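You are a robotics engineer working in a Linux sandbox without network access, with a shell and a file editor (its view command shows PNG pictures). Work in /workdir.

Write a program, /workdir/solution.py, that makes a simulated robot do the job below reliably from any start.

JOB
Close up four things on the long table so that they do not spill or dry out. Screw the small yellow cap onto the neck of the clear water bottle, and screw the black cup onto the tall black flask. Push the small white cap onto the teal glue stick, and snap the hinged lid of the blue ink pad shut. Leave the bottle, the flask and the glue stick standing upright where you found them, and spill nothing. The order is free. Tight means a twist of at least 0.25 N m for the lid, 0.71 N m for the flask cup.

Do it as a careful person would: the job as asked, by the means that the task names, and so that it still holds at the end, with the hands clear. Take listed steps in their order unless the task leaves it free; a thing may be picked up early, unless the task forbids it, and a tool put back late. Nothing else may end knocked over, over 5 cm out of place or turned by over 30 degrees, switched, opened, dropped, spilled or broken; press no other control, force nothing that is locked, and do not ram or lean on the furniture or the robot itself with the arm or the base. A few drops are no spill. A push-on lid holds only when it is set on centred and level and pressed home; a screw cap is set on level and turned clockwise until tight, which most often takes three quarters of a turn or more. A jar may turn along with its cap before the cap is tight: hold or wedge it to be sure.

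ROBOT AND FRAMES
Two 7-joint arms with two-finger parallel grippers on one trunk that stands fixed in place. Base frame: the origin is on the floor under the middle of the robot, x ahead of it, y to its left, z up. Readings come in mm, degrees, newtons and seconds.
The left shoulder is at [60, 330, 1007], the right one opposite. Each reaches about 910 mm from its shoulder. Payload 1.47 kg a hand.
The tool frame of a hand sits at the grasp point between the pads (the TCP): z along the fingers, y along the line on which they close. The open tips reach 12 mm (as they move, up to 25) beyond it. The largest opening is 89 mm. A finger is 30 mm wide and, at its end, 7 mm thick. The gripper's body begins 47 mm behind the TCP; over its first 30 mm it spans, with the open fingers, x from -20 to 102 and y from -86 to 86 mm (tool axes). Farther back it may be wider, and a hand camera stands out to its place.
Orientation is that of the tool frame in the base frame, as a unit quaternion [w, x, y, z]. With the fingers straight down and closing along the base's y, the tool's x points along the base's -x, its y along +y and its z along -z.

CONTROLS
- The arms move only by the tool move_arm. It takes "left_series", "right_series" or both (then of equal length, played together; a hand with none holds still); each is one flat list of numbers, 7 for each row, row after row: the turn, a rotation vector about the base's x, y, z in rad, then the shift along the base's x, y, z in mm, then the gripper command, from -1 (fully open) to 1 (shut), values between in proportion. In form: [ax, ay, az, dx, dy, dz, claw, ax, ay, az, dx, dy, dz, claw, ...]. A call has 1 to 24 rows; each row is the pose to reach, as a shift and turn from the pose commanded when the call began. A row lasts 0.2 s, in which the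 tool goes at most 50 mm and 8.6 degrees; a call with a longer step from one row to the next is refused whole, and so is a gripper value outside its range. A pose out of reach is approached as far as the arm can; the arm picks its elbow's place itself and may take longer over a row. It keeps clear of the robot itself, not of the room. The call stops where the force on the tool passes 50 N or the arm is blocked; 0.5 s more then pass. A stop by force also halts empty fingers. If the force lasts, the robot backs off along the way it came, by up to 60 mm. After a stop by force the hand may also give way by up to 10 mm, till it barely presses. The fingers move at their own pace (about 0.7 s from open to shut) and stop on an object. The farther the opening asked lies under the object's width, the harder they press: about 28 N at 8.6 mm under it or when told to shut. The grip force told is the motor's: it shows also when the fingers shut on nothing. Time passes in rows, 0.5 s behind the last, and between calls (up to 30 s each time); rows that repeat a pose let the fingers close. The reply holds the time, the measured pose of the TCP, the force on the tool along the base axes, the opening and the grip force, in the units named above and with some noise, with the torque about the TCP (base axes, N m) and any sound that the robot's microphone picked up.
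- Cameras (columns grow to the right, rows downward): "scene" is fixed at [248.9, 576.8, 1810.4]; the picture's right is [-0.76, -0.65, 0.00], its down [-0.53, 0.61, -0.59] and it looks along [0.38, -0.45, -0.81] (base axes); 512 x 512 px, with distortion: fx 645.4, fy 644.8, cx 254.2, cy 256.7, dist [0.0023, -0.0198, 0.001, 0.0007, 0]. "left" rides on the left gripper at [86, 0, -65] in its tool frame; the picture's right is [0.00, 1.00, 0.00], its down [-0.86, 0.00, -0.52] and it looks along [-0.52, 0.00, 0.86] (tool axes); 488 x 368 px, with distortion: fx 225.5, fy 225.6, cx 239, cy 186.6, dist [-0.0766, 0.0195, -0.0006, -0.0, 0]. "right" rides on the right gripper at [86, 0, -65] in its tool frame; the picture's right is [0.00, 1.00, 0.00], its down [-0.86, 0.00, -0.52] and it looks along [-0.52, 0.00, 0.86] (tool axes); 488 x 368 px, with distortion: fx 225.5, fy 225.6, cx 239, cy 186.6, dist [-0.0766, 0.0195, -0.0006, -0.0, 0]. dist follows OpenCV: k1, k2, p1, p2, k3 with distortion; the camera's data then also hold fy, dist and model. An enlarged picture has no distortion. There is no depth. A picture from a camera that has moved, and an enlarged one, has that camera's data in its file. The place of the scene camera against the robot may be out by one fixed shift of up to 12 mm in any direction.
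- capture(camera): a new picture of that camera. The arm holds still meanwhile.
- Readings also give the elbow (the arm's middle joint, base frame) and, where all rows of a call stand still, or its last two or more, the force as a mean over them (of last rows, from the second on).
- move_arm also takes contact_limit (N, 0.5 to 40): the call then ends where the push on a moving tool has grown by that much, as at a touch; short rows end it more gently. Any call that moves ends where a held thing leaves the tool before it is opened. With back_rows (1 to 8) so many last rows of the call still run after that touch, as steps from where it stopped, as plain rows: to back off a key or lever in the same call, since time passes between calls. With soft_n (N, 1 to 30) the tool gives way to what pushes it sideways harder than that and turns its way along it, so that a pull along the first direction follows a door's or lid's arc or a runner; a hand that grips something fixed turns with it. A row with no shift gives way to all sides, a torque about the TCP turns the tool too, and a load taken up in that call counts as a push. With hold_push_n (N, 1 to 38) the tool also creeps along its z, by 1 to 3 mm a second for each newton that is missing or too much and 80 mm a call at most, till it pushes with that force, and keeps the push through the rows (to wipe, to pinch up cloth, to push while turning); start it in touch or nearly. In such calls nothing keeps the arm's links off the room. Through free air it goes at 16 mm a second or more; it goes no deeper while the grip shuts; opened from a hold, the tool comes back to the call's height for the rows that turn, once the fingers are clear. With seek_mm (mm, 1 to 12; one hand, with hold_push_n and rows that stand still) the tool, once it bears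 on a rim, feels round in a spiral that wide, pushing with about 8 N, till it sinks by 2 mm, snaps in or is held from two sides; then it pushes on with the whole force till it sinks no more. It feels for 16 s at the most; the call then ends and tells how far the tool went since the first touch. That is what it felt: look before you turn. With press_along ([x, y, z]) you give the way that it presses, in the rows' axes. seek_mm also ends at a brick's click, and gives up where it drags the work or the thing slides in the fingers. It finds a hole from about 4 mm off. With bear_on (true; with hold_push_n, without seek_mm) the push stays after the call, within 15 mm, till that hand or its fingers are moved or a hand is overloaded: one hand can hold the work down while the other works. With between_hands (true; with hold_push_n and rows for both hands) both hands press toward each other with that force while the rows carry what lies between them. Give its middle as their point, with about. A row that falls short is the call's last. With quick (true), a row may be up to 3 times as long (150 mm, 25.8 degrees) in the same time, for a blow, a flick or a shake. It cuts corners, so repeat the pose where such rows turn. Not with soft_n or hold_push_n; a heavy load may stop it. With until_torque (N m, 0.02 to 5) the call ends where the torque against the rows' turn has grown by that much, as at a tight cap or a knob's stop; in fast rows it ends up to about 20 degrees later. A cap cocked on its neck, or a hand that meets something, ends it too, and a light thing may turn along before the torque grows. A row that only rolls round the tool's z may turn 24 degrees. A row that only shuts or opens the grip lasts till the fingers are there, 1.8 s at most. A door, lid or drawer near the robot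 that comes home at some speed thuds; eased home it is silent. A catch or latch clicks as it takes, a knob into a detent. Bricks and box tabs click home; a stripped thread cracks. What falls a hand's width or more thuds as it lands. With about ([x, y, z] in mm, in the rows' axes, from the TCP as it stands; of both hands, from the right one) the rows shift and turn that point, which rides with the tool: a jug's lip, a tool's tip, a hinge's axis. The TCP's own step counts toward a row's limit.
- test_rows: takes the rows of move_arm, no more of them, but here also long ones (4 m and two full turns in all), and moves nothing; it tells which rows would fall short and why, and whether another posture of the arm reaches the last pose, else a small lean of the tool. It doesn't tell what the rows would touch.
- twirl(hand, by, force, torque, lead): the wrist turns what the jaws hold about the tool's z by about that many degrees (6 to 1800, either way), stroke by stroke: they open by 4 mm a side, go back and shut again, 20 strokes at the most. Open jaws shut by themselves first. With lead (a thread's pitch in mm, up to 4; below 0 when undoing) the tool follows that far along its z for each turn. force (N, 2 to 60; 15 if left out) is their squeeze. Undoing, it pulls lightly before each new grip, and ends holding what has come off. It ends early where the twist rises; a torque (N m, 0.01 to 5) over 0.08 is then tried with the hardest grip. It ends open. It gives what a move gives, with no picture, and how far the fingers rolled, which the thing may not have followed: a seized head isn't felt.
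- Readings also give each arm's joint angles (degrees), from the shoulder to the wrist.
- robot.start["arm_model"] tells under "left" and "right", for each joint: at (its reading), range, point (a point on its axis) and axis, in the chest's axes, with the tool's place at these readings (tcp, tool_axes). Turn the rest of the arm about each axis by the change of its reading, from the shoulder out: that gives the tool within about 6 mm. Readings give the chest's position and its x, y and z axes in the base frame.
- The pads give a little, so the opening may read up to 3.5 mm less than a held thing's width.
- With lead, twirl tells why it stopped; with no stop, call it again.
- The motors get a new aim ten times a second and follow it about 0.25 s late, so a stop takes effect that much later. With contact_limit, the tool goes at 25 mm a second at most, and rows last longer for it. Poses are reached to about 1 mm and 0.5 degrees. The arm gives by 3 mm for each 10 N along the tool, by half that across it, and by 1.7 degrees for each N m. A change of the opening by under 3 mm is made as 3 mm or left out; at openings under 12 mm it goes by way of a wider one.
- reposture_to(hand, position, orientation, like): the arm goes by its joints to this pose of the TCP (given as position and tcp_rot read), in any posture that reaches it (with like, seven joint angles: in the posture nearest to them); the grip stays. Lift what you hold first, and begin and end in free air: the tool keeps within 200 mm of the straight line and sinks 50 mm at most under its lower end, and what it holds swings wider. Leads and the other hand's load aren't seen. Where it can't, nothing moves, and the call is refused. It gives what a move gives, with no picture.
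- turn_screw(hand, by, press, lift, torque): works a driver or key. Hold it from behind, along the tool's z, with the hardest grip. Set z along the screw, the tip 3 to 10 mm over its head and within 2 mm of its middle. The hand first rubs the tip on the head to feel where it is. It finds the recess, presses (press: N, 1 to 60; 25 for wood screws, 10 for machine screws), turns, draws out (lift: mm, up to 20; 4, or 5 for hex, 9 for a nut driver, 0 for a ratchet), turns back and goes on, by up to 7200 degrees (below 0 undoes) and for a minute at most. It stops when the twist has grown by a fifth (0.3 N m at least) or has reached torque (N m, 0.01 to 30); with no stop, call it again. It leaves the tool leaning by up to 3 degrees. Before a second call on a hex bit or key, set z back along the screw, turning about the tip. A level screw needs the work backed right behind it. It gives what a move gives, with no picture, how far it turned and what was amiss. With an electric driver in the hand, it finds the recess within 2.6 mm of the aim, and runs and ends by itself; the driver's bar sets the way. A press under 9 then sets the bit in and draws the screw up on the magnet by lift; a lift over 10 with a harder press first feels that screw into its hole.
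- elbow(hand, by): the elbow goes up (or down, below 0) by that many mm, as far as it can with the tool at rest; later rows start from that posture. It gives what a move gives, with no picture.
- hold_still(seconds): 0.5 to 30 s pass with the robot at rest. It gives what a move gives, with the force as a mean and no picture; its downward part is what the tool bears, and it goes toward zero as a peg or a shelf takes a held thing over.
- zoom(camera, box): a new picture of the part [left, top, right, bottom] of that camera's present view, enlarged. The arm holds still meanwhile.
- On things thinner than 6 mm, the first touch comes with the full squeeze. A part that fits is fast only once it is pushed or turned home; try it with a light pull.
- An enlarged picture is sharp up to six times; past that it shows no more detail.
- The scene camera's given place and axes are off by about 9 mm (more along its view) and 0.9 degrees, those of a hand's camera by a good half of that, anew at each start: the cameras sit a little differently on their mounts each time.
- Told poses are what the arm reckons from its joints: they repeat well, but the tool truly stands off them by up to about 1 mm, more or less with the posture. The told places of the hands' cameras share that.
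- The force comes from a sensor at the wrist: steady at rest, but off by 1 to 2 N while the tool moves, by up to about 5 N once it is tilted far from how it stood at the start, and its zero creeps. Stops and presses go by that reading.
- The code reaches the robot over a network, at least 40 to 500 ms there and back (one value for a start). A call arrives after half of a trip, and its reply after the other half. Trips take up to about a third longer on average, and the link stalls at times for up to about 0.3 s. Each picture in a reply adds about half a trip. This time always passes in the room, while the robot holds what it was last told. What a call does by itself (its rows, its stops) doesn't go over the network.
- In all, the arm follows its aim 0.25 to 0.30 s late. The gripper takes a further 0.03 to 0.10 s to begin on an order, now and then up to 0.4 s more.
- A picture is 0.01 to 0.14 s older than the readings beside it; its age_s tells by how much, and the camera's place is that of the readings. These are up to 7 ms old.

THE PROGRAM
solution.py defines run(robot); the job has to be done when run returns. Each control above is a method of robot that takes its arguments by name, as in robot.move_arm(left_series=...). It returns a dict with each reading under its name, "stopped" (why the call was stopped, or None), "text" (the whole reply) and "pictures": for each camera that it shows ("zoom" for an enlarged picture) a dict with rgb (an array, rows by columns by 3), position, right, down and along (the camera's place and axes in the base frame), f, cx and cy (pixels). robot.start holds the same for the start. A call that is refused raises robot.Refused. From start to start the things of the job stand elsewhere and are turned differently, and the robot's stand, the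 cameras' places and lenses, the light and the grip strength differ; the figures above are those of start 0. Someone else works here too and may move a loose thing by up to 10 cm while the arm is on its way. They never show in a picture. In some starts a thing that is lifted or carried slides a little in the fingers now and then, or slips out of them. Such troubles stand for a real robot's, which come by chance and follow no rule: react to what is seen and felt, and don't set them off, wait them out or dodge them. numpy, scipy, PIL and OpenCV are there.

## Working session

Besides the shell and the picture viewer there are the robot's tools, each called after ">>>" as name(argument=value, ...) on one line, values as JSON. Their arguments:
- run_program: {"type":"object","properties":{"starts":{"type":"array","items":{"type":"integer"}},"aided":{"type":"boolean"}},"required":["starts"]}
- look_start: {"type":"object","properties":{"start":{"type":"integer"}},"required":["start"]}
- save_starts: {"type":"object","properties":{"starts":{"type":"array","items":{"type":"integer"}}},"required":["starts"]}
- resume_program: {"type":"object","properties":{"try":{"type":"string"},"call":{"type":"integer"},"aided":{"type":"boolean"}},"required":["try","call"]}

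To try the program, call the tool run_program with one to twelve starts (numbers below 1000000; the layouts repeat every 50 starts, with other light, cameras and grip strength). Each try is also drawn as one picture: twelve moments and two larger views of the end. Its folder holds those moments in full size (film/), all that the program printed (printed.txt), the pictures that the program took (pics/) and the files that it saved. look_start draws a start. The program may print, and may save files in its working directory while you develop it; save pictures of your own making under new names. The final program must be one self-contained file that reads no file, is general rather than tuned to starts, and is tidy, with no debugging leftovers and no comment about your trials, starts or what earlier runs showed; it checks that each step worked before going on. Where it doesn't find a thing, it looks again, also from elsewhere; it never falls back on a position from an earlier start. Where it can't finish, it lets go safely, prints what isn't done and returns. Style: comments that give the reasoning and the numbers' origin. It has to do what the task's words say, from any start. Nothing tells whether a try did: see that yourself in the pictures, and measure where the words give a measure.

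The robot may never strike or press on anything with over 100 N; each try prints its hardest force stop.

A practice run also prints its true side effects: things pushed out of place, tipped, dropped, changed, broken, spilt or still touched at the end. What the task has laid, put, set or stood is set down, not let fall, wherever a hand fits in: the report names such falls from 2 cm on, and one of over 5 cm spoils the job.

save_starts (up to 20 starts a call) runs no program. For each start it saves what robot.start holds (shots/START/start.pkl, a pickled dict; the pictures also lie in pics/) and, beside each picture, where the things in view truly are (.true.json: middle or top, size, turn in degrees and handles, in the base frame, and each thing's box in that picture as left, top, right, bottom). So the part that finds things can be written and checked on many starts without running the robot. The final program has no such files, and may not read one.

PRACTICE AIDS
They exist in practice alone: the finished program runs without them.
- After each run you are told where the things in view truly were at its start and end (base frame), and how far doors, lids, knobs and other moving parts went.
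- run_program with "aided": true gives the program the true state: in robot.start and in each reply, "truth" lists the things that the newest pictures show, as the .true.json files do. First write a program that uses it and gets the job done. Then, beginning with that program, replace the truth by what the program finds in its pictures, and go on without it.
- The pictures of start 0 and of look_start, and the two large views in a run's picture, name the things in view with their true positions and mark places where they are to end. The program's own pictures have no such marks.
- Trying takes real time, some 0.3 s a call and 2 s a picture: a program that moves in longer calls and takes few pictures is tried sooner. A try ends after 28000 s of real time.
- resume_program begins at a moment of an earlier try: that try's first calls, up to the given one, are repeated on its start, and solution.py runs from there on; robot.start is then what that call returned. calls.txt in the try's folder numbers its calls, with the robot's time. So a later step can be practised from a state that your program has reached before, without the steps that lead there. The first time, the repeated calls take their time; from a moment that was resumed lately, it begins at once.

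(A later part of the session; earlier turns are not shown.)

View /workdir/dev/ends.png

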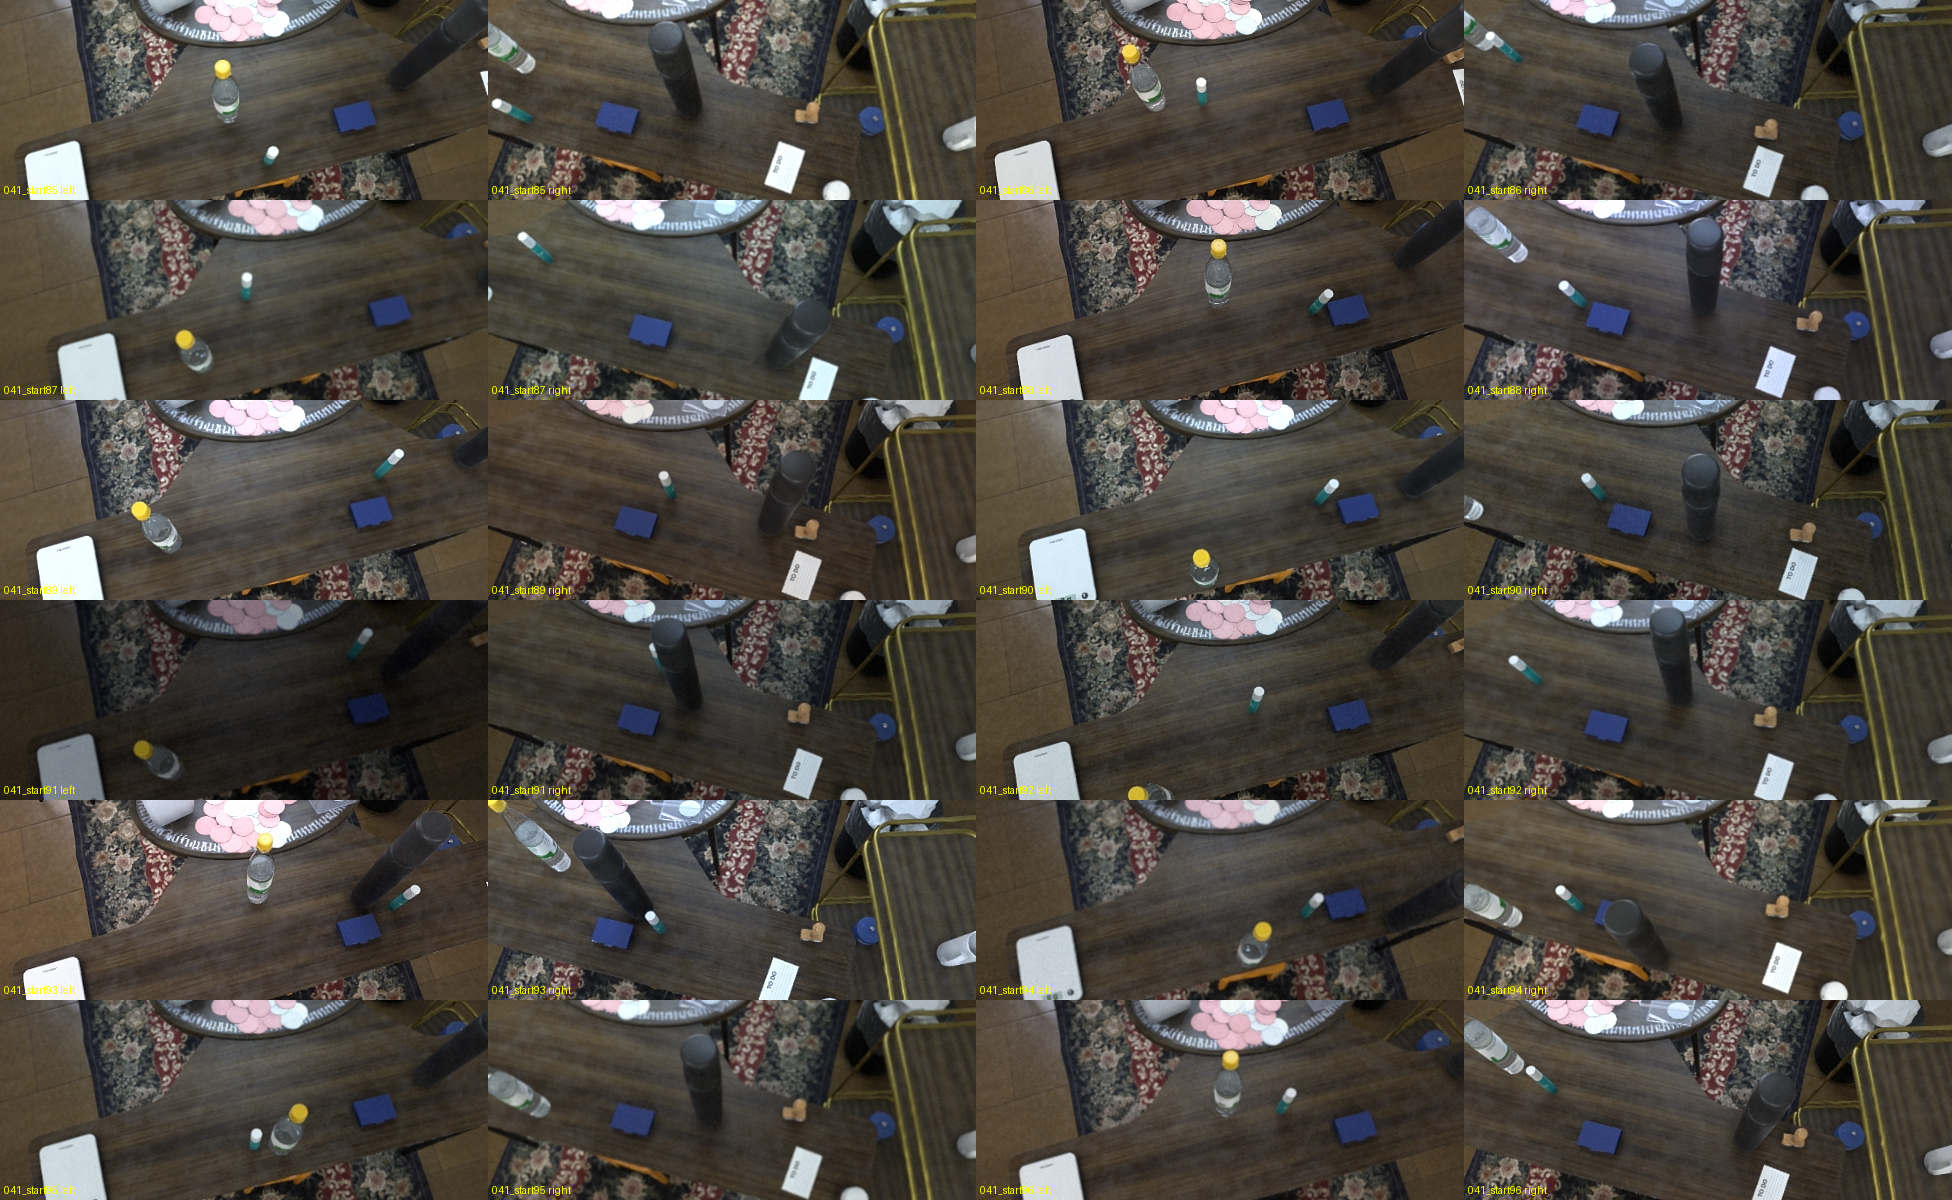

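```bash
cd /workdir && wc dev/p*.py && cat dev/p1_see.py
```

```text
  421  3214 22171 dev/p1_see.py
  313  1829 14810 dev/p2_move.py
  371  2822 21769 dev/p3_job.py
  559  3538 28734 dev/p4_do.py
   23    54  1166 dev/plan.py
 1687 11457 88650 total
"""Close up the water bottle, the flask, the glue stick and the ink pad on the long table.

The program repeats one cycle: survey the table with both hand cameras, plan one step, do it, take the hands clear.
A step closes one thing or prepares for that: it brings a vessel to where both hands reach it, moves one out of the
way, puts it back, or rights a fallen cap. Each step looks closely at what it is about to touch and checks its own
result. One that goes wrong ends with the hands clear, and the next cycle starts from what is then seen.

Units are mm, degrees, N and N m, in the robot's base frame. A place on the table is (x, y, turn).
"""
import itertools
from collections import namedtuple

import cv2
import numpy as np
from scipy.optimize import least_squares
from scipy.spatial import ConvexHull
from scipy.spatial.transform import Rotation

# ------------------------------------------------------------------------------------------------------------ seeing

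UP = np.array([0.0, 0.0, 1.0])
TABLE = 720.5  # Height of the table top as the arms read it. It stands in for the depth that the cameras lack.
# A hand camera's nominal place and axes (right, down, along) in the tool frame, from the robot's description.
CAMERA_AT = np.array([86.0, 0.0, -65.0])
CAMERA_AXES = np.array([[0, 1, 0], [-0.8558, 0, -0.5173], [-0.5173, 0, 0.8558]]).T
NODES = np.linspace(0, 1, 12)  # Where along an edge the picture is sampled.


def raised(parts, lift):
    """The same outline parts, higher up."""
    return [(kind, radius, height + lift, *more) for kind, radius, height, *more in parts]


# Outlines of the round things, measured in enlarged pictures. Each part is (kind, radius, height over the foot, ...):
# "foot" is the near half of a ring, "side" the two flanks with their length, "top" the far half of a rim with the
# radius to which its edge is rounded.
YELLOW = [("foot", 15.8, 0), ("side", 15.7, 1, 9), ("top", 12.5, 10, 3.0)]
WHITE = [("foot", 12.5, 0), ("side", 12.5, 1, 26), ("top", 11.0, 27.2, 1.6), ("foot", 12.5, 27.6), ("foot", 11.4, 28.8)]
CUP = [("foot", 37.1, 0.3), ("side", 36.4, 3, 25), ("side", 35, 30, 26), ("top", 27.7, 59.5, 6.3)]
GLUE = [("foot", 12.5, 0), ("side", 12.5, 2, 64)]
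BOTTLE = [("side", 31, 15, 40), ("side", 32.2, 63, 50), ("foot", 32, 63.3), ("foot", 32, 113)]
FLASK = [("side", 37.5, 4, 184), ("foot", 38, 189.5)]
OUTLINES = {
    # Whole things, for the survey.
    "yellow": YELLOW, "white": WHITE, "cup": CUP,
    "glue": GLUE + [("top", 8, 88, 0), ("foot", 8, 81.8), ("side", 8, 82, 6)],
    "bottle": BOTTLE + [("top", 15.9, 200, 0), ("foot", 15.6, 197)],
    "flask": FLASK + [("foot", 38, 1), ("side", 27.4, 204, 44), ("top", 25.5, 252.1, 1.9), ("top", 22.6, 253, 0),
                      ("foot", 22.6, 253)],
    "capped glue": GLUE + raised(WHITE, 68),
    "capped bottle": BOTTLE + raised(YELLOW[2:], 203.3) + [("foot", 15.6, 197)],
    "capped flask": FLASK + [("foot", 38, 1)] + raised(CUP[1:], 199.2),
    # What the holding hand sees from the side.
    "bottle side": BOTTLE + [("foot", 15.9, 197.7), ("foot", 15.9, 201.4)],
    "flask side": FLASK,
    # What a hand sees from close above. The bottle's clear neck hardly shows, but its yellow ring does.
    "bottle top": [("top", 15.9, 200, 0), ("foot", 15.6, 197)],
    "flask top": [("top", 22.6, 253, 0), ("foot", 22.6, 253), ("top", 25, 254.8, 0), ("foot", 25, 255),
                  ("top", 25.5, 252.1, 1.9)],
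    "capped bottle top": raised(YELLOW[1:], 203.3) + [("foot", 15.6, 197)],
    "capped flask top": raised(CUP, 199.2),
}
OUTLINES.update({"glue top": OUTLINES["glue"], "capped glue top": OUTLINES["capped glue"]})

# A cap that has fallen may rest in three ways, given by the tilt of its axis. Its silhouette tells them apart, helped
# by the radius of its bore where that shows.
LIES = {"standing": 0, "lying": 90, "upturned": 180}
SILHOUETTES = {"yellow": YELLOW, "white": WHITE[:3], "cup": CUP}
BORES = {"white": 10.0, "cup": 30.3}

# Upright cylinders (radius, height) that enclose each thing; those of the vessels include the cap.
BULK = {
    "yellow": [(16, 13)], "white": [(12.5, 29)], "cup": [(37, 66)], "glue": [(12.5, 97)],
    "bottle": [(32, 160), (19, 217)], "flask": [(38, 265)],
}
BULK.update({f"{lie} {name}": [(np.hypot(radius, height / 2), 2 * radius) if lie == "lying" else (radius, height)]
             for lie in LIES for name in SILHOUETTES for radius, height in BULK[name]})

# Spots of known colour on each thing: (colour, distance from its axis toward the camera, height).
COLOURS = {
    "yellow": [("yellow", 0, 13), ("yellow", 8, 13)],
    "white": [("white", 0, 29), ("white", 6, 29)],
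    "cup": [("dark", 0, 66), ("dark", 20, 66), ("dark", -20, 66), ("dark", 36, 20), ("dark", 36, 40)],
    "glue": [("teal", 12, 15), ("teal", 12, 35), ("teal", 12, 55)],
    "bottle": [("green", 32, 65), ("green", 32, 69), ("white", 32, 100), ("yellowish", 15, 199)],
    "flask": [("dark", 38, 20), ("dark", 38, 70), ("dark", 38, 120), ("dark", 38, 170), ("dark", 28, 225)],
}


def turn(vector):
    """The rotation matrix of a rotation vector in degrees."""
    return Rotation.from_rotvec(np.radians(vector)).as_matrix()


def unit(v):
    return v / np.maximum(np.linalg.norm(v, axis=-1, keepdims=True), 1e-9)


def ramp(value, zero, one):
    """A soft threshold, rising or falling."""
    return np.clip((value - zero) / (one - zero), 0, 1)


def lines(ends):
    """Sample points along straight edges that are given by their ends."""
    ends = np.array(ends, float)
    return ends[:, :1] + NODES[:, None] * (ends[:, 1:] - ends[:, :1])


def on_table(place, height=0.0):
    """The point at this height over a place on the table."""
    place = np.asarray(place, float)
    return np.concatenate([place[..., :2], np.full(place.shape[:-1] + (1,), TABLE + height)], -1)


def round_outline(parts, eye):
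    """The curves that a round thing shows to each eye, all in the thing's own frame; left and right ones alternate."""
    far, bearing = np.hypot(eye[:, :1], eye[:, 1:2]), np.arctan2(eye[:, 1:2], eye[:, :1])
    curves = []
    for kind, radius, height, *more in parts:
        graze = np.arccos(np.minimum(radius / far, 1))  # Where the line of sight touches the ring.
        for sign in (1, -1):
            if kind == "side":  # Flanks don't show to an eye that is nearly on the axis.
                angle, r, h = graze, radius, height + NODES * more[0] * (graze > 0.4)
            else:  # Seen from below, near and far halves change places.
                angle = graze + (np.pi * ((kind == "top") == (eye[:, 2:] > height)) - graze) * NODES
                slope = np.arctan2(np.abs(radius - far * np.cos(angle)), np.abs(eye[:, 2:] - height))
                r, h = radius + sum(more) * np.cos(slope), height + sum(more) * np.sin(slope)
            angle = bearing + sign * angle + 0 * NODES
            curves.append(np.stack([r * np.cos(angle), r * np.sin(angle), h + 0 * angle], -1))
    return np.stack(curves, 1)


class View:
    """A hand camera's picture, with the camera's true mount (place, axes) in the tool frame."""

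    def __init__(self, picture, mount):
        told = np.array([picture["right"], picture["down"], picture["along"]]).T
        self.picture, self.maps = picture, {}
        self.tcp, self.tool = picture["tcp"], Rotation.from_matrix(told @ CAMERA_AXES.T).as_matrix()
        self.eye, self.axes = self.tcp + self.tool @ mount[0], self.tool @ mount[1]

    def pixels(self, points):
        """Project points by OpenCV's lens model; enlarged pictures have no distortion."""
        p = self.picture
        local = ((points - self.eye) @ self.axes).astype(np.float32)
        depth = np.maximum(local[..., 2], 20)
        x, y = local[..., 0] / depth, local[..., 1] / depth
        if "dist" in p:
            k1, k2, p1, p2, k3 = map(float, p["dist"])
            r = x * x + y * y
            s = 1 + r * (k1 + r * (k2 + r * k3))
            x, y = (x * s + 2 * p1 * x * y + p2 * (r + 2 * x * x),
                    y * s + 2 * p2 * x * y + p1 * (r + 2 * y * y))
        return np.stack([p["cx"] + p["f"] * x, p["cy"] + p.get("fy", p["f"]) * y], -1)

    @staticmethod
    def read(image, pixels):
        """The image's values at these pixels, zero outside it."""
        flat = np.clip(pixels, -9, 9999).astype(np.float32).reshape(len(pixels), -1, 2)
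        return cv2.remap(image, flat, None, cv2.INTER_LINEAR).reshape(pixels.shape[:-1] + image.shape[2:])

    def colour(self, name):
        """How much each pixel has of a colour, from 0 to 1.

        Exposure varies, so hues go by each channel's share and brightness by the picture's median. Each ramp spans the
        gap between the thing's own value and that of the brown table top, or of light wood in the case of yellow.
        """
        if name not in self.maps:
            rgb = cv2.GaussianBlur(self.picture["rgb"].astype(np.float32), (0, 0), 0.7)
            r, g, b = np.moveaxis(rgb / (rgb.sum(2, keepdims=True) + 15), 2, 0)
            light = rgb.mean(2) / np.median(rgb)
            self.maps.update(
                yellow=ramp(g - b, 0.14, 0.21) * ramp(r - g, 0.16, 0.1),
                yellowish=ramp(g - b, 0.06, 0.16) * ramp(r - g, 0.16, 0.1),  # A thin ring blurs into what is behind.
                teal=ramp(g - r, 0.08, 0.18) * ramp(abs(g - b), 0.14, 0.08),
                blue=ramp(b - g, 0.06, 0.13),
                green=ramp(g - r, 0.03, 0.1) * ramp(g - b, 0, 0.04),
                white=ramp(light, 1.3, 2.0) * ramp(abs(r - b), 0.12, 0.07),
                dark=np.maximum(ramp(light, 0.7, 0.45), ramp(light, 1.5, 1.0) * ramp(b - r, -0.03, 0.01))
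                * ramp(b - g, 0.12, 0.07))
        return self.maps[name]

    def edges(self, weights, blur):
        """The gradient tensor over the weighted Lab channels.

        It is scaled by the strongest edge nearby, so that black on dark wood counts like white on it. The floor of 0.7
        Lab units keeps the camera's grain from counting.
        """
        if (weights, blur) not in self.maps:
            lab = cv2.cvtColor(self.picture["rgb"].astype(np.float32) / 255, cv2.COLOR_RGB2Lab)
            lab = cv2.GaussianBlur(lab * np.float32(weights), (0, 0), blur)
            gx, gy = (cv2.Scharr(lab, -1, *order, scale=blur / 32) for order in ((1, 0), (0, 1)))
            tensor = np.dstack([(gx * gx).sum(2), (gx * gy).sum(2), (gy * gy).sum(2)])
            size = 2 * int(2 * blur + 1) + 1
            strongest = cv2.dilate(np.sqrt(tensor[..., 0] + tensor[..., 2]), np.ones((size, size)))
            self.maps[weights, blur] = tensor / (strongest[..., None] + 0.7) ** 2
        return self.maps[weights, blur]

    def match(self, curves, blur, weights=(1, 2, 2)):
        """For each set of curves, how well edges run along it: 1 at best, about 0 on mere texture.

        Hue counts double by default, because shadows and wood grain change mainly the lightness.
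        """
        at = self.pixels(curves)
        tx, ty = np.moveaxis(np.gradient(at, axis=-2), -1, 0)
        xx, xy, yy = np.moveaxis(self.read(self.edges(weights, blur), at), -1, 0)
        across = np.sqrt(np.maximum(xx * ty * ty - 2 * xy * tx * ty + yy * tx * tx, 0))
        along = np.sqrt(np.maximum(xx * tx * tx + 2 * xy * tx * ty + yy * ty * ty, 0))
        return (across - along).sum((1, 2)) / (np.hypot(tx, ty).sum((1, 2)) + 1e-6)


def climb(score, centre, span, samples=3000):
    """The best parameters within about centre +- span, and their score.

    Edge scores have many local peaks, so this scatters guesses and closes in on the best few, at first on a blurred
    picture. The last steps are a 600th of the span, well under a pixel.
    """
    random = np.random.default_rng(0)
    span = np.array(span, float)
    guesses = centre + span * random.uniform(-1, 1, (samples, len(span)))
    for stage in range(11):
        values = score(guesses, 2.0 if stage < 3 else 0.9)
        best = guesses[np.argsort(-values)[:20 if stage < 3 else 6]]
        steps = span * 0.08 * 0.68 ** stage * random.normal(size=(300, len(span)))
        guesses = np.vstack([best, best[random.integers(len(best), size=300)] + steps])
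    return best[0], values.max()


# The cameras sit some 5 mm and half a degree off their nominal mounts, while the white cap has under 1 mm of play.
# So each is calibrated against its own open fingers, whose edges these are in the tool frame.
FINGER = [((17.7, 50.5, -28), (17.7, 50.5, 5)), ((17.7, 46, 7.45), (17.7, 49.7, 7.45)),
          ((-9.3, 44.4, 9.7), (10.7, 44.4, 9.7)), ((-14, 44.4, -24), (-14, 44.4, 5))]
FINGERS = lines(np.concatenate([FINGER, np.multiply(FINGER, (1, -1, 1))]))


def fit_fingers(pictures, mount, span):
    """Shift the mount and roll it about the tool's z until the fingers show where they are; also gives the score."""
    views = [View(p, mount) for p in pictures]

    def score(guesses, blur):
        points = (FINGERS - mount[0] - guesses[:, None, None, :3]) @ turn(guesses[:, 3:] * UP)[:, None] + mount[0]
        return np.mean([v.match(v.tcp + points @ v.tool.T, blur) for v in views], 0)

    best, quality = climb(score, np.zeros(4), span, 20000)
    return (mount[0] + best[:3], turn(best[3] * UP) @ mount[1]), quality


def fit_floor(pictures, mount):
    """Lean the mount until two pictures, taken before and after a turn of the wrist, agree about the floor.

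    The fingers are too near to tell a lean from a shift; the floor is far enough. With under 20 features on it, the
    mount stays as it is.
    """
    sift = cv2.SIFT_create(1500, contrastThreshold=0.02)
    greys = [cv2.normalize(cv2.cvtColor(p["rgb"], cv2.COLOR_RGB2GRAY), None, 0, 255, cv2.NORM_MINMAX) for p in pictures]
    found = [sift.detectAndCompute(grey, None) for grey in greys]
    if min(len(keys) for keys, _ in found) < 20:
        return mount
    pairs = [(a.queryIdx, a.trainIdx) for a, b in cv2.BFMatcher().knnMatch(found[0][1], found[1][1], k=2)
             if a.distance < 0.8 * b.distance]
    if len(pairs) < 20:
        return mount
    rays = []
    for p, (keys, _), chosen in zip(pictures, found, zip(*pairs)):
        lens = np.array([[p["f"], 0, p["cx"]], [0, p["fy"], p["cy"]], [0, 0, 1]])
        pixels = np.array([[keys[i].pt] for i in chosen]) - 0.25  # SIFT's doubling of the picture adds a quarter pixel.
        rays.append(np.c_[cv2.undistortPoints(pixels, lens, np.array(p["dist"], float))[:, 0], np.ones(len(chosen))])

    def misses(lean):
        spots = []
        for p, ray in zip(pictures, rays):
            view = View(p, (mount[0], turn([*lean, 0]) @ mount[1]))
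            ray = ray @ view.axes.T
            spots.append(view.eye[:2] - ray[:, :2] * view.eye[2] / np.minimum(ray[:, 2:], -0.1))
        return spots[0] - spots[1]

    on_floor = np.linalg.norm(misses([0, 0]), axis=1) < 45  # What is higher up misses by more than a lean explains.
    if on_floor.sum() < 20:
        return mount
    best = least_squares(lambda lean: misses(lean)[on_floor].ravel(), [0.0, 0.0], loss="cauchy", f_scale=2.5)
    return mount[0], turn([*best.x, 0]) @ mount[1]


# The ink pad's edges. It measures 72 by 110, with the hinge at +x, on the side away from the robot; the open lid leans
# back by 10 degrees.
PAD_OUTLINES = {
    "pad": lines([((-36, -55, 0), (-36, 55, 0)), ((-36, -55, 9), (34, -55, 9)), ((-36, 55, 9), (34, 55, 9)),
                  ((38, -55, 14), (48, -55, 80)), ((38, 55, 14), (48, 55, 80)), ((49, -53, 82), (49, 53, 82))]),
    "shut pad": lines([((-36, -53, 12), (-36, 53, 12)), ((36, -53, 17), (36, 53, 17)),
                       ((-34, -55, 15), (34, -55, 15)), ((-34, 55, 15), (34, 55, 15))]),
}


def likeness(shape, places, view):
    """How well the picture's colours suit this shape at each place, from 0 to 1."""
    feet = on_table(places)
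    toward = unit((view.eye - feet) * (1, 1, 0))
    if shape in PAD_OUTLINES:
        spots = [("blue", feet + (x, y, 12)) for x in (-22, 22) for y in (-40, 40)]
    else:
        spots = [(colour, feet + r * toward + h * UP) for colour, r, h in COLOURS[shape.split()[-1]]]
    return np.mean([view.read(view.colour(colour), view.pixels(p)) for colour, p in spots], 0)


def resting(shape, places):
    """Mouths and axes of a cap with its middle over each place. A lying cap's top points along the place's turn."""
    lie, name = shape.split()
    frames = turn(places[:, 2:] * UP) @ turn([0, LIES[lie], 0])
    return on_table(places, BULK[shape][0][1] / 2) - BULK[name][0][1] / 2 * frames[:, :, 2], frames


def placed(curves, origins, frames):
    return origins[:, None, None] + curves @ np.swapaxes(frames, 1, 2)[:, None]


def outline(shape, places, eye):
    """The curves that this shape would show to the eye at each place."""
    feet = on_table(places)
    if shape in PAD_OUTLINES:
        return placed(PAD_OUTLINES[shape], feet, turn(places[:, 2:] * UP))
    if shape.split()[0] in LIES:
        mouths, frames = resting(shape, places)
        curves = round_outline(SILHOUETTES[shape.split()[1]], np.einsum("ni,nij->nj", eye - mouths, frames))
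        return placed(curves, mouths, frames)
    return feet[:, None, None] + round_outline(OUTLINES[shape], eye - feet)


def channels(shape):
    """Lab weights for a close look. The clear bottle is full of reflections, so its top goes by yellowness."""
    return (0.2, 0, 3) if "bottle top" in shape else (1, 2, 2)


def fit(shape, view, near):
    """The best place for this shape within 14 mm (twice a survey's error) of another, and its score."""
    return climb(lambda guesses, blur: view.match(outline(shape, guesses, view.eye), blur, channels(shape)),
                 near, [14, 14, 20 * ("pad" in shape)])


def is_there(shape, view, place):
    """Whether a fitted outline really is the thing.

    One flank alone may lie along any edge, so both must match: a true flank scores 0.24 or more, a chance one under
    0.14. The pad's straight edges prove less and are backed by its colour.
    """
    curves = outline(shape, place[None], view.eye)
    if shape in PAD_OUTLINES:
        return view.match(curves, 0.9)[0] > 0.22 and likeness(shape, place[None], view)[0] > 0.2
    return min(view.match(curves[:, flank::2], 0.9, channels(shape))[0] for flank in (0, 1)) > 0.17


def attitude(name, view, near):
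    """How a cap that may have fallen rests: (score, shape, place)."""
    angles = np.pi / 2 * (np.arange(4)[:, None] + NODES)
    bore = BORES.get(name, 0) * np.stack([np.cos(angles), np.sin(angles), 0 * angles], -1)

    def fits(shape):
        def score(guesses, blur):
            # Where the mouth would face the camera, a bore that shows speaks for the guess, a missing one against it.
            mouths, frames = resting(shape, guesses)
            shown = (name in BORES) * ((unit(mouths - view.eye) * frames[:, :, 2]).sum(1) > 0.25)
            return (view.match(outline(shape, guesses, view.eye), blur)
                    + 0.3 * shown * (view.match(placed(bore, mouths, frames), blur) - 0.35))

        for side in (0, 180) if "lying" in shape else (0,):
            place, quality = climb(score, near + (0, 0, side), [18, 18, 90 * ("lying" in shape)], 5000)
            yield quality, shape, place

    return max((found for lie in LIES for found in fits(f"{lie} {name}")), key=lambda found: found[0])


def fit_held(curves, view, foot, down):
    """Where a held cap's foot really is in the tool frame, and how the cap leans about the fingers' line.

    The fingers centre it sideways. Between them it may have stayed put, slid along its axis by as much as they overlap
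    it, or moved and pivoted anyhow. Straying costs a little, so that a faint picture doesn't invent a slide.
    """
    ways, middle = np.array([np.cross((0, 1, 0), down), (0, 1, 0), down]), curves.mean((0, 1, 2))

    def moved(points, guesses):
        return placed(points - middle, foot + middle + guesses[:, :3] @ ways, turn(guesses[:, 3:] * (0, 1, 0)))

    def score(guesses, blur):
        strayed = np.minimum(np.abs(guesses) * (0.012, 0.005, 0.012, 0.008), 0.05).sum(1)
        return view.match(view.tcp + moved(curves, guesses) @ view.tool.T, blur) - strayed

    sizes = ((2, 1.5, 2, 3), 4000), ((2, 1.5, 24, 3), 8000), ((16, 1.5, 24, 14), 20000)
    best, _ = max((climb(score, np.zeros(4), *size) for size in sizes), key=lambda found: found[1])
    return moved(np.zeros((1, 1, 1, 3)), best[None])[0, 0, 0], best[3]


def search(shape, views, taken, last):
    """Find a shape anywhere in the arms' reach: its place, and its score in the two views that show it best.

    Colour picks the candidates and edges decide among them. A thing on the floor would seem to stand at another place
    in each view, so it scores low. Taken (place, radius) are left out, and the last known place is favoured.
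    """
    def colours(places):
        return np.array([likeness(shape, places, v) for v in views])

    def each(places):
        edges = np.array([v.match(outline(shape, places, v.eye), 1.2) for v in views])
        return edges * (0.2 + 0.8 * colours(places))

    grid = np.moveaxis(np.mgrid[200:960:6.0, -620:720:6.0, 0:1][..., 0], 0, -1)
    tint = colours(grid.reshape(-1, 3)).sum(0).reshape(grid.shape[:2])
    tint -= 0.7 * cv2.blur(tint, (25, 25))  # A thing is a patch that stands out within 150 mm, not a wide area.
    for place, radius in taken:
        tint[np.linalg.norm(grid[..., :2] - place[:2], axis=-1) < radius] = -np.inf
    count = 3000 if "cup" in shape or "flask" in shape else 800  # Shadows are dark too.
    grid = grid.reshape(-1, 3)[np.argsort(-tint.ravel())[:count]]
    if "lying" in shape:
        grid = np.concatenate([grid[::2] + (0, 0, azimuth) for azimuth in range(0, 180, 30)])
    scores = each(grid).sum(0)
    if last is not None:  # It is there still, or within the 10 cm by which someone may move it.
        away = np.linalg.norm(grid[:, :2] - last[:2], axis=1)
        scores *= 1 + 0.25 * (away < 12) + 0.25 * (away < 120)
    near = grid[scores.argmax()] + np.mgrid[-6:7:2, -6:7:2, 0:1].reshape(3, -1).T
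    scores = each(near)
    best = scores.sum(0).argmax()
    return near[best], np.sort(scores[:, best])[-2:].mean()
```

```bash
cd /workdir && cat dev/p2_move.py
```

```text
# ------------------------------------------------------------------------------------------------------------ moving
# A pose is (x, y, z, yaw, tilt, roll) of the TCP. With no tilt the fingers point down and the camera is on the side
# that the yaw points to; a tilt raises the fingertips toward that side; the roll is about the fingers.

OPEN = 88.7  # The widest opening.
HIGH = 1090.0  # From here on the hand passes over everything: the capped flask ends at 985.


class Trouble(Exception):
    """A step did not go as it should."""


def orientation(pose):
    """The tool's axes at a pose, as columns."""
    angles = np.asarray(pose, float)[..., 3:] * (1, -1, 1)
    return Rotation.from_euler("ZYZ", angles, degrees=True).as_matrix() * (1, -1, -1)


def outward(pose):
    """The level direction of a pose's yaw."""
    return np.array([np.cos(np.radians(pose[3])), np.sin(np.radians(pose[3])), 0])


def shifted(pose, shift):
    return pose + np.r_[shift, 0, 0, 0]


def turned(pose, yaw):
    return pose + (0, 0, 0, yaw, 0, 0)


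def backed(pose, distance):
    """The pose drawn back along the fingers."""
    return shifted(pose, -distance * orientation(pose)[:, 2])


def between(a, b, step, turn_step):
    """Poses from a (left out) to b, at most this many mm and degrees apart."""
    count = max(np.linalg.norm((b - a)[:3]) / step, np.abs((b - a)[3:]).sum() / turn_step)
    return np.linspace(a, b, int(count) + 2)[1:]


def densely(chain, step, turn_step):
    """A chain of poses with more of them between its own."""
    return np.concatenate([chain[:1]] + [between(a, b, step, turn_step) for a, b in zip(chain, chain[1:])])


def fingertip(gap):
    """How far the tips reach past the TCP. They swing on 55 mm links, from 12 mm when open to 25 mm."""
    return np.sqrt(55 ** 2 - (gap / 2 - 8.9) ** 2) - 30


def hand_balls(gap):
    """Balls (x, y, z, radius) in the tool frame that cover fingers, links, gripper body, wrist and camera."""
    tip, side = fingertip(gap), gap / 2
    half = [(x, side + 3.5, tip - z, 5) for x in (-11, 0, 11) for z in (4, 14, 24, 34)]
    half += [(0, side + 13, tip - 46, 17), (0, side + 26, tip - 62, 17), (0, side / 2 + 30, -75, 19),
             (0, 20, -67, 20), (0, 18, -110, 39)]
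    middle = [(0, 0, -150, 48), (0, 0, -195, 48), (0, 0, -245, 55), (-50, 0, -105, 30),
              (86, 0, -65, 23), (55, 0, -95, 22)]
    return np.concatenate([half, np.multiply(half, (1, -1, 1, 1)), middle])


def place_balls(balls, poses):
    """The tool's balls at all these poses, in the base frame."""
    centres = poses[:, None, :3] + balls[:, :3] @ np.swapaxes(orientation(poses), 1, 2)
    return np.c_[centres.reshape(-1, 3), np.tile(balls[:, 3], len(poses))]


def room(balls, posts):
    """The least gap between balls and posts, which are upright cylinders (x, y, radius, low, high)."""
    x, y, radius, low, high = posts.T
    beside = np.hypot(balls[:, :1] - x, balls[:, 1:2] - y) - radius
    over = np.maximum(balls[:, 2:3] - high, low - balls[:, 2:3])
    return (np.hypot(np.maximum(beside, 0), np.maximum(over, 0)) - balls[:, 3:]).min()


def clearance(chain, balls, posts):
    """The least gap along a chain of poses."""
    return room(place_balls(balls, densely(chain, 12, 12)), posts)


def passing_room(ends, balls, posts):
    """The gap to keep in passing: 15 mm cover the errors of survey and model, unless either end has less itself."""
    return min(17, room(place_balls(balls, np.array(ends)), posts)) - 2


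class Arm:
    """One arm: its model for planning, its last readings, its moves and its camera."""

    def __init__(self, robot, hand):
        self.robot, self.hand = robot, hand
        self.side = 1 if hand == "left" else -1
        model = robot.start["arm_model"][hand]
        chest, axes = np.array(robot.start["chest position"]), np.array(robot.start["chest axes"])
        self.zero, self.limits = np.array(model["at"]), np.array(model["range"])
        self.pivots, self.hinges = chest + model["point"] @ axes, unit(model["axis"] @ axes)
        self.tool = chest + model["tcp"] @ axes, (model["tool_axes"] @ axes).T
        self.shoulder = self.pivots[0]
        self.mount = CAMERA_AT, CAMERA_AXES
        self.claw, self.parked = -1.0, False
        self.load, self.unladen = None, 0.0  # What the hand holds, and the upward force read before it took that.
        self.read(robot.start)
        self.angles = np.array([np.degrees(np.arctan2(self.axes[1, 0], self.axes[0, 0])), 0, 0])

    def forward(self, joints):
        """The TCP, the tool's axes, and a point and the axis of each joint, at these joint angles."""
        spin, shift, pivots, hinges = np.eye(3), np.zeros(3), [], []
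        for step, pivot, hinge in zip(turn(self.hinges * (joints - self.zero)[:, None]), self.pivots, self.hinges):
            pivots.append(spin @ pivot + shift)
            hinges.append(spin @ hinge)
            shift, spin = shift + spin @ (pivot - step @ pivot), spin @ step
        return spin @ self.tool[0] + shift, spin @ self.tool[1], np.array(pivots), np.array(hinges)

    def inverse(self, pose, joints):
        """Joint angles near the given ones that reach a pose 8 degrees clear of their limits, or None.

        This is damped least squares, in which 300 mm count like one radian.
        """
        goal = orientation(pose)
        for _ in range(50):
            tcp, axes, pivots, hinges = self.forward(joints)
            error = np.r_[(pose[:3] - tcp) / 300, Rotation.from_matrix(goal @ axes.T).as_rotvec()]
            size = np.linalg.norm(error)
            if size < 2e-3:
                return joints
            jacobian = np.r_[np.cross(hinges, tcp - pivots).T / 300, hinges.T]
            step = jacobian.T @ np.linalg.solve(jacobian @ jacobian.T + 0.003 * np.eye(6), error * min(1, 0.4 / size))
            joints = np.clip(joints + np.degrees(step), self.limits[:, 0] + 8, self.limits[:, 1] - 8)
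        return None

    def bearing(self, point):
        """The yaw that points from the shoulder to a point."""
        return np.degrees(np.arctan2(point[1] - self.shoulder[1], point[0] - self.shoulder[0]))

    def stretch(self, pose):
        """From the shoulder to the wrist joint, which lies 247 behind the TCP and 76 aside. The arm spans about 640."""
        along = orientation(pose)[:, 2]
        reach = pose[:3] - 247 * along - self.shoulder
        return np.hypot(reach @ along, np.linalg.norm(np.cross(reach, along)) - 76)

    def above(self, pose, level=HIGH):
        """The pose raised to a level, and drawn toward the shoulder if it is out of reach up there."""
        pose = np.r_[pose[:2], max(pose[2], level), pose[3:]]
        inward = unit((self.shoulder - pose[:3]) * (1, 1, 0))
        for _ in range(30):
            if self.stretch(pose) < 625:
                break
            pose = shifted(pose, 10 * inward)
        return pose

    def postures(self, chain):
        """Joint angles along a chain of poses, elbow up, or None. A hand rolled over needs the forearm rolled too."""
        swing = -self.side * self.bearing(chain[0])
        wrists = [(0, 60, 0)] if abs(chain[0][5]) < 135 else [(150 * s, 35, 0) for s in (-self.side, self.side)]
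        for wrist in wrists:
            found = [np.array([swing, 10, 0, 100, *wrist], float)]
            for pose in chain:
                found.append(self.inverse(pose, found[-1]))
                if found[-1] is None:
                    break
            else:
                return found[1:]
        return None

    def forearm(self, joints):
        """Balls that cover the forearm, and the crook that it makes beside the wrist."""
        _, _, pivots, hinges = self.forward(joints)
        back = hinges[4] * np.sign(hinges[4] @ (pivots[3] - pivots[4]))
        straight = [[*(pivots[4] + d * back), 52] for d in range(0, 341, 56)]
        crook = [[*(pivots[4] + d * back + self.side * aside * hinges[5]), 44]
                 for d, aside in ((0, 62), (50, 62), (100, 42))]
        return np.array(straight + crook)

    def as_posts(self, pose, joints):
        """Hand and forearm as obstacles for the other arm."""
        balls = np.r_[place_balls(hand_balls(OPEN), pose[None]), self.forearm(joints)]
        return np.c_[balls[:, :2], balls[:, 3], balls[:, 2] - balls[:, 3], balls[:, 2] + balls[:, 3]]

    def read(self, reply):
        def get(key):
            return np.array(reply[f"{self.hand}_{key}"], float)

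        self.reply, self.at = reply, get("position")
        self.axes = Rotation.from_quat(np.roll(get("tcp_rot"), -1)).as_matrix()
        self.force, self.torque = get("wrist_force"), get("wrist_torque")
        self.gap, self.joints = get("finger_gap"), get("joint angles")

    @property
    def pose(self):
        return np.r_[self.at, self.angles]

    @property
    def eye(self):
        return self.at + self.axes @ self.mount[0]

    @property
    def sideways(self):
        """Whether the hand comes from the side, as the one that steadies a vessel does."""
        return self.angles[1] > 60

    def series(self, rows):
        return {f"{self.hand}_series": [float(v) for row in rows for v in (*row, self.claw)]}

    def rows(self, poses):
        """Poses as turns and shifts from the measured pose, so that each move also mends what the last one missed."""
        spins = Rotation.from_matrix(orientation(poses) @ self.axes.T).as_rotvec()
        return list(np.c_[spins, poses[:, :3] - self.at])

    def play(self, rows, **options):
        """Run rows and tell why they stopped, if they did.

        A first turn over a row's 8.6 degrees is split, and two more rows at the end let the lagging arm arrive.
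        """
        lead = int(np.degrees(np.linalg.norm(rows[0][:3])) / 8)
        rows = list(np.linspace(np.zeros(6), rows[0], lead + 2)[1:-1]) + rows + rows[-1:] * 2
        self.read(self.robot.move_arm(**self.series(rows), **options))
        return self.reply["stopped"]

    def follow(self, poses, **options):
        """Pass through poses, in calls that stay under 24 rows.

        A quaternion can't count whole turns, so the angles are taken from the point of the way that suits it best.
        """
        for first in range(0, len(poses), 20):
            part = poses[first:first + 20]
            passed = densely([self.pose, *part], 1e9, 0.25)
            stopped = self.play(self.rows(part), **options)
            self.angles = passed[(orientation(passed) * self.axes).sum((1, 2)).argmax(), 3:]
            if stopped:
                return stopped
        return None

    def move(self, goal, step=35, **options):
        """Move straight, by this many mm in each row of 0.2 s; tells why it stopped, if it did."""
        return self.follow(between(self.pose, goal, step, 6.5), **options)

    def go(self, goal, step=35, within=3.0, **options):
        """Move straight and make sure of having arrived, with the load still in the hand."""
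        for _ in range(3):
            stopped = self.move(goal, step, **options)
            if stopped:
                raise Trouble(stopped)
            if self.load and self.gap < 8:  # The thinnest load is 13 mm.
                raise Trouble(f"the {self.hand} hand is empty")
            miss = np.linalg.norm(self.at - goal[:3]) + np.abs(self.angles - goal[3:]).sum() / 2
            if miss < within:
                break
        if miss > within + 3:
            raise Trouble(f"the {self.hand} arm fell short by {miss:.0f} mm")

    def check(self, chain):
        """Have the robot confirm that it can follow a chain of poses from where it is."""
        poses = densely([self.pose, *chain], 1e9, 90)[1:25]
        text = self.robot.test_rows(**self.series(self.rows(poses)))["text"]
        if "fall short" in text:
            raise Trouble(text)

    def swing(self, pose, joints):
        """Go to a pose in a chosen posture. The way isn't straight, so this is only for an empty hand, high up."""
        self.read(self.robot.reposture_to(
            hand=self.hand, position=pose[:3].tolist(), like=joints.tolist(),
            orientation=np.roll(Rotation.from_matrix(orientation(pose)).as_quat(), 1).tolist()))
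        if self.reply["stopped"] or np.linalg.norm(self.at - pose[:3]) > 10:
            raise Trouble(f"the {self.hand} arm did not get there: {self.reply['stopped']}")
        self.angles = pose[3:].copy()

    def grip(self, gap):
        self.claw = float(np.clip(1 - 2 * gap / OPEN, -1, 1))
        self.play([np.zeros(6)])

    def nudge(self, shift):
        """Shift the commanded pose. Against something firm, each mm adds about 1.5 N."""
        return self.play([np.r_[0, 0, 0, shift]])

    def feel(self):
        """Force and torque at rest, averaged over three readings."""
        readings = []
        for _ in range(3):
            self.read(self.robot.hold_still(seconds=0.5))
            readings.append([self.force, self.torque])
        return np.mean(readings, 0)

    def view(self, points=None):
        """A picture: the whole view, or the part around these points, enlarged up to the six times that are sharp.

        It is tied to the TCP's own reading, so that what is seen and where the hand goes share their errors.
        """
        if points is None:
            picture = self.robot.capture(camera=self.hand)["pictures"][self.hand]
        else:
            wide = self.robot.start["pictures"][self.hand]
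            now = dict(wide, tcp=self.at, **dict(zip(("right", "down", "along"), (self.axes @ CAMERA_AXES).T)))
            pixels = View(now, self.mount).pixels(points.reshape(-1, 3))
            size = np.array(wide["rgb"].shape[1::-1])
            half = size * np.clip((np.ptp(pixels, axis=0) / size).max(), 1 / 6, 1) / 2
            middle = np.clip((pixels.min(0) + pixels.max(0)) / 2, half, size - half)
            box = [int(round(v)) for v in (*(middle - half), *(middle + half))]
            picture = self.robot.zoom(camera=self.hand, box=box)["pictures"]["zoom"]
        return View(dict(picture, tcp=self.at), self.mount)

    def calibrate(self):
        """Find the camera's mount from two pictures, with the wrist turned toward the middle of its range between."""
        pictures = [dict(self.robot.start["pictures"][self.hand], tcp=self.at)]
        self.go(turned(self.pose, -70 * self.side * np.sign(self.joints[6])))
        pictures.append(self.view().picture)
        rough, _ = fit_fingers(pictures, self.mount, [15, 12, 18, 1.5])  # Three times the mount's stated error.
        self.mount, quality = fit_fingers(pictures, fit_floor(pictures, rough), [3, 3, 3, 0.5])
        if quality < 0.3:  # The black fingers score about 0.5.
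            raise Trouble(f"the {self.hand} camera does not show its fingers")
        return [View(p, self.mount) for p in pictures]
```

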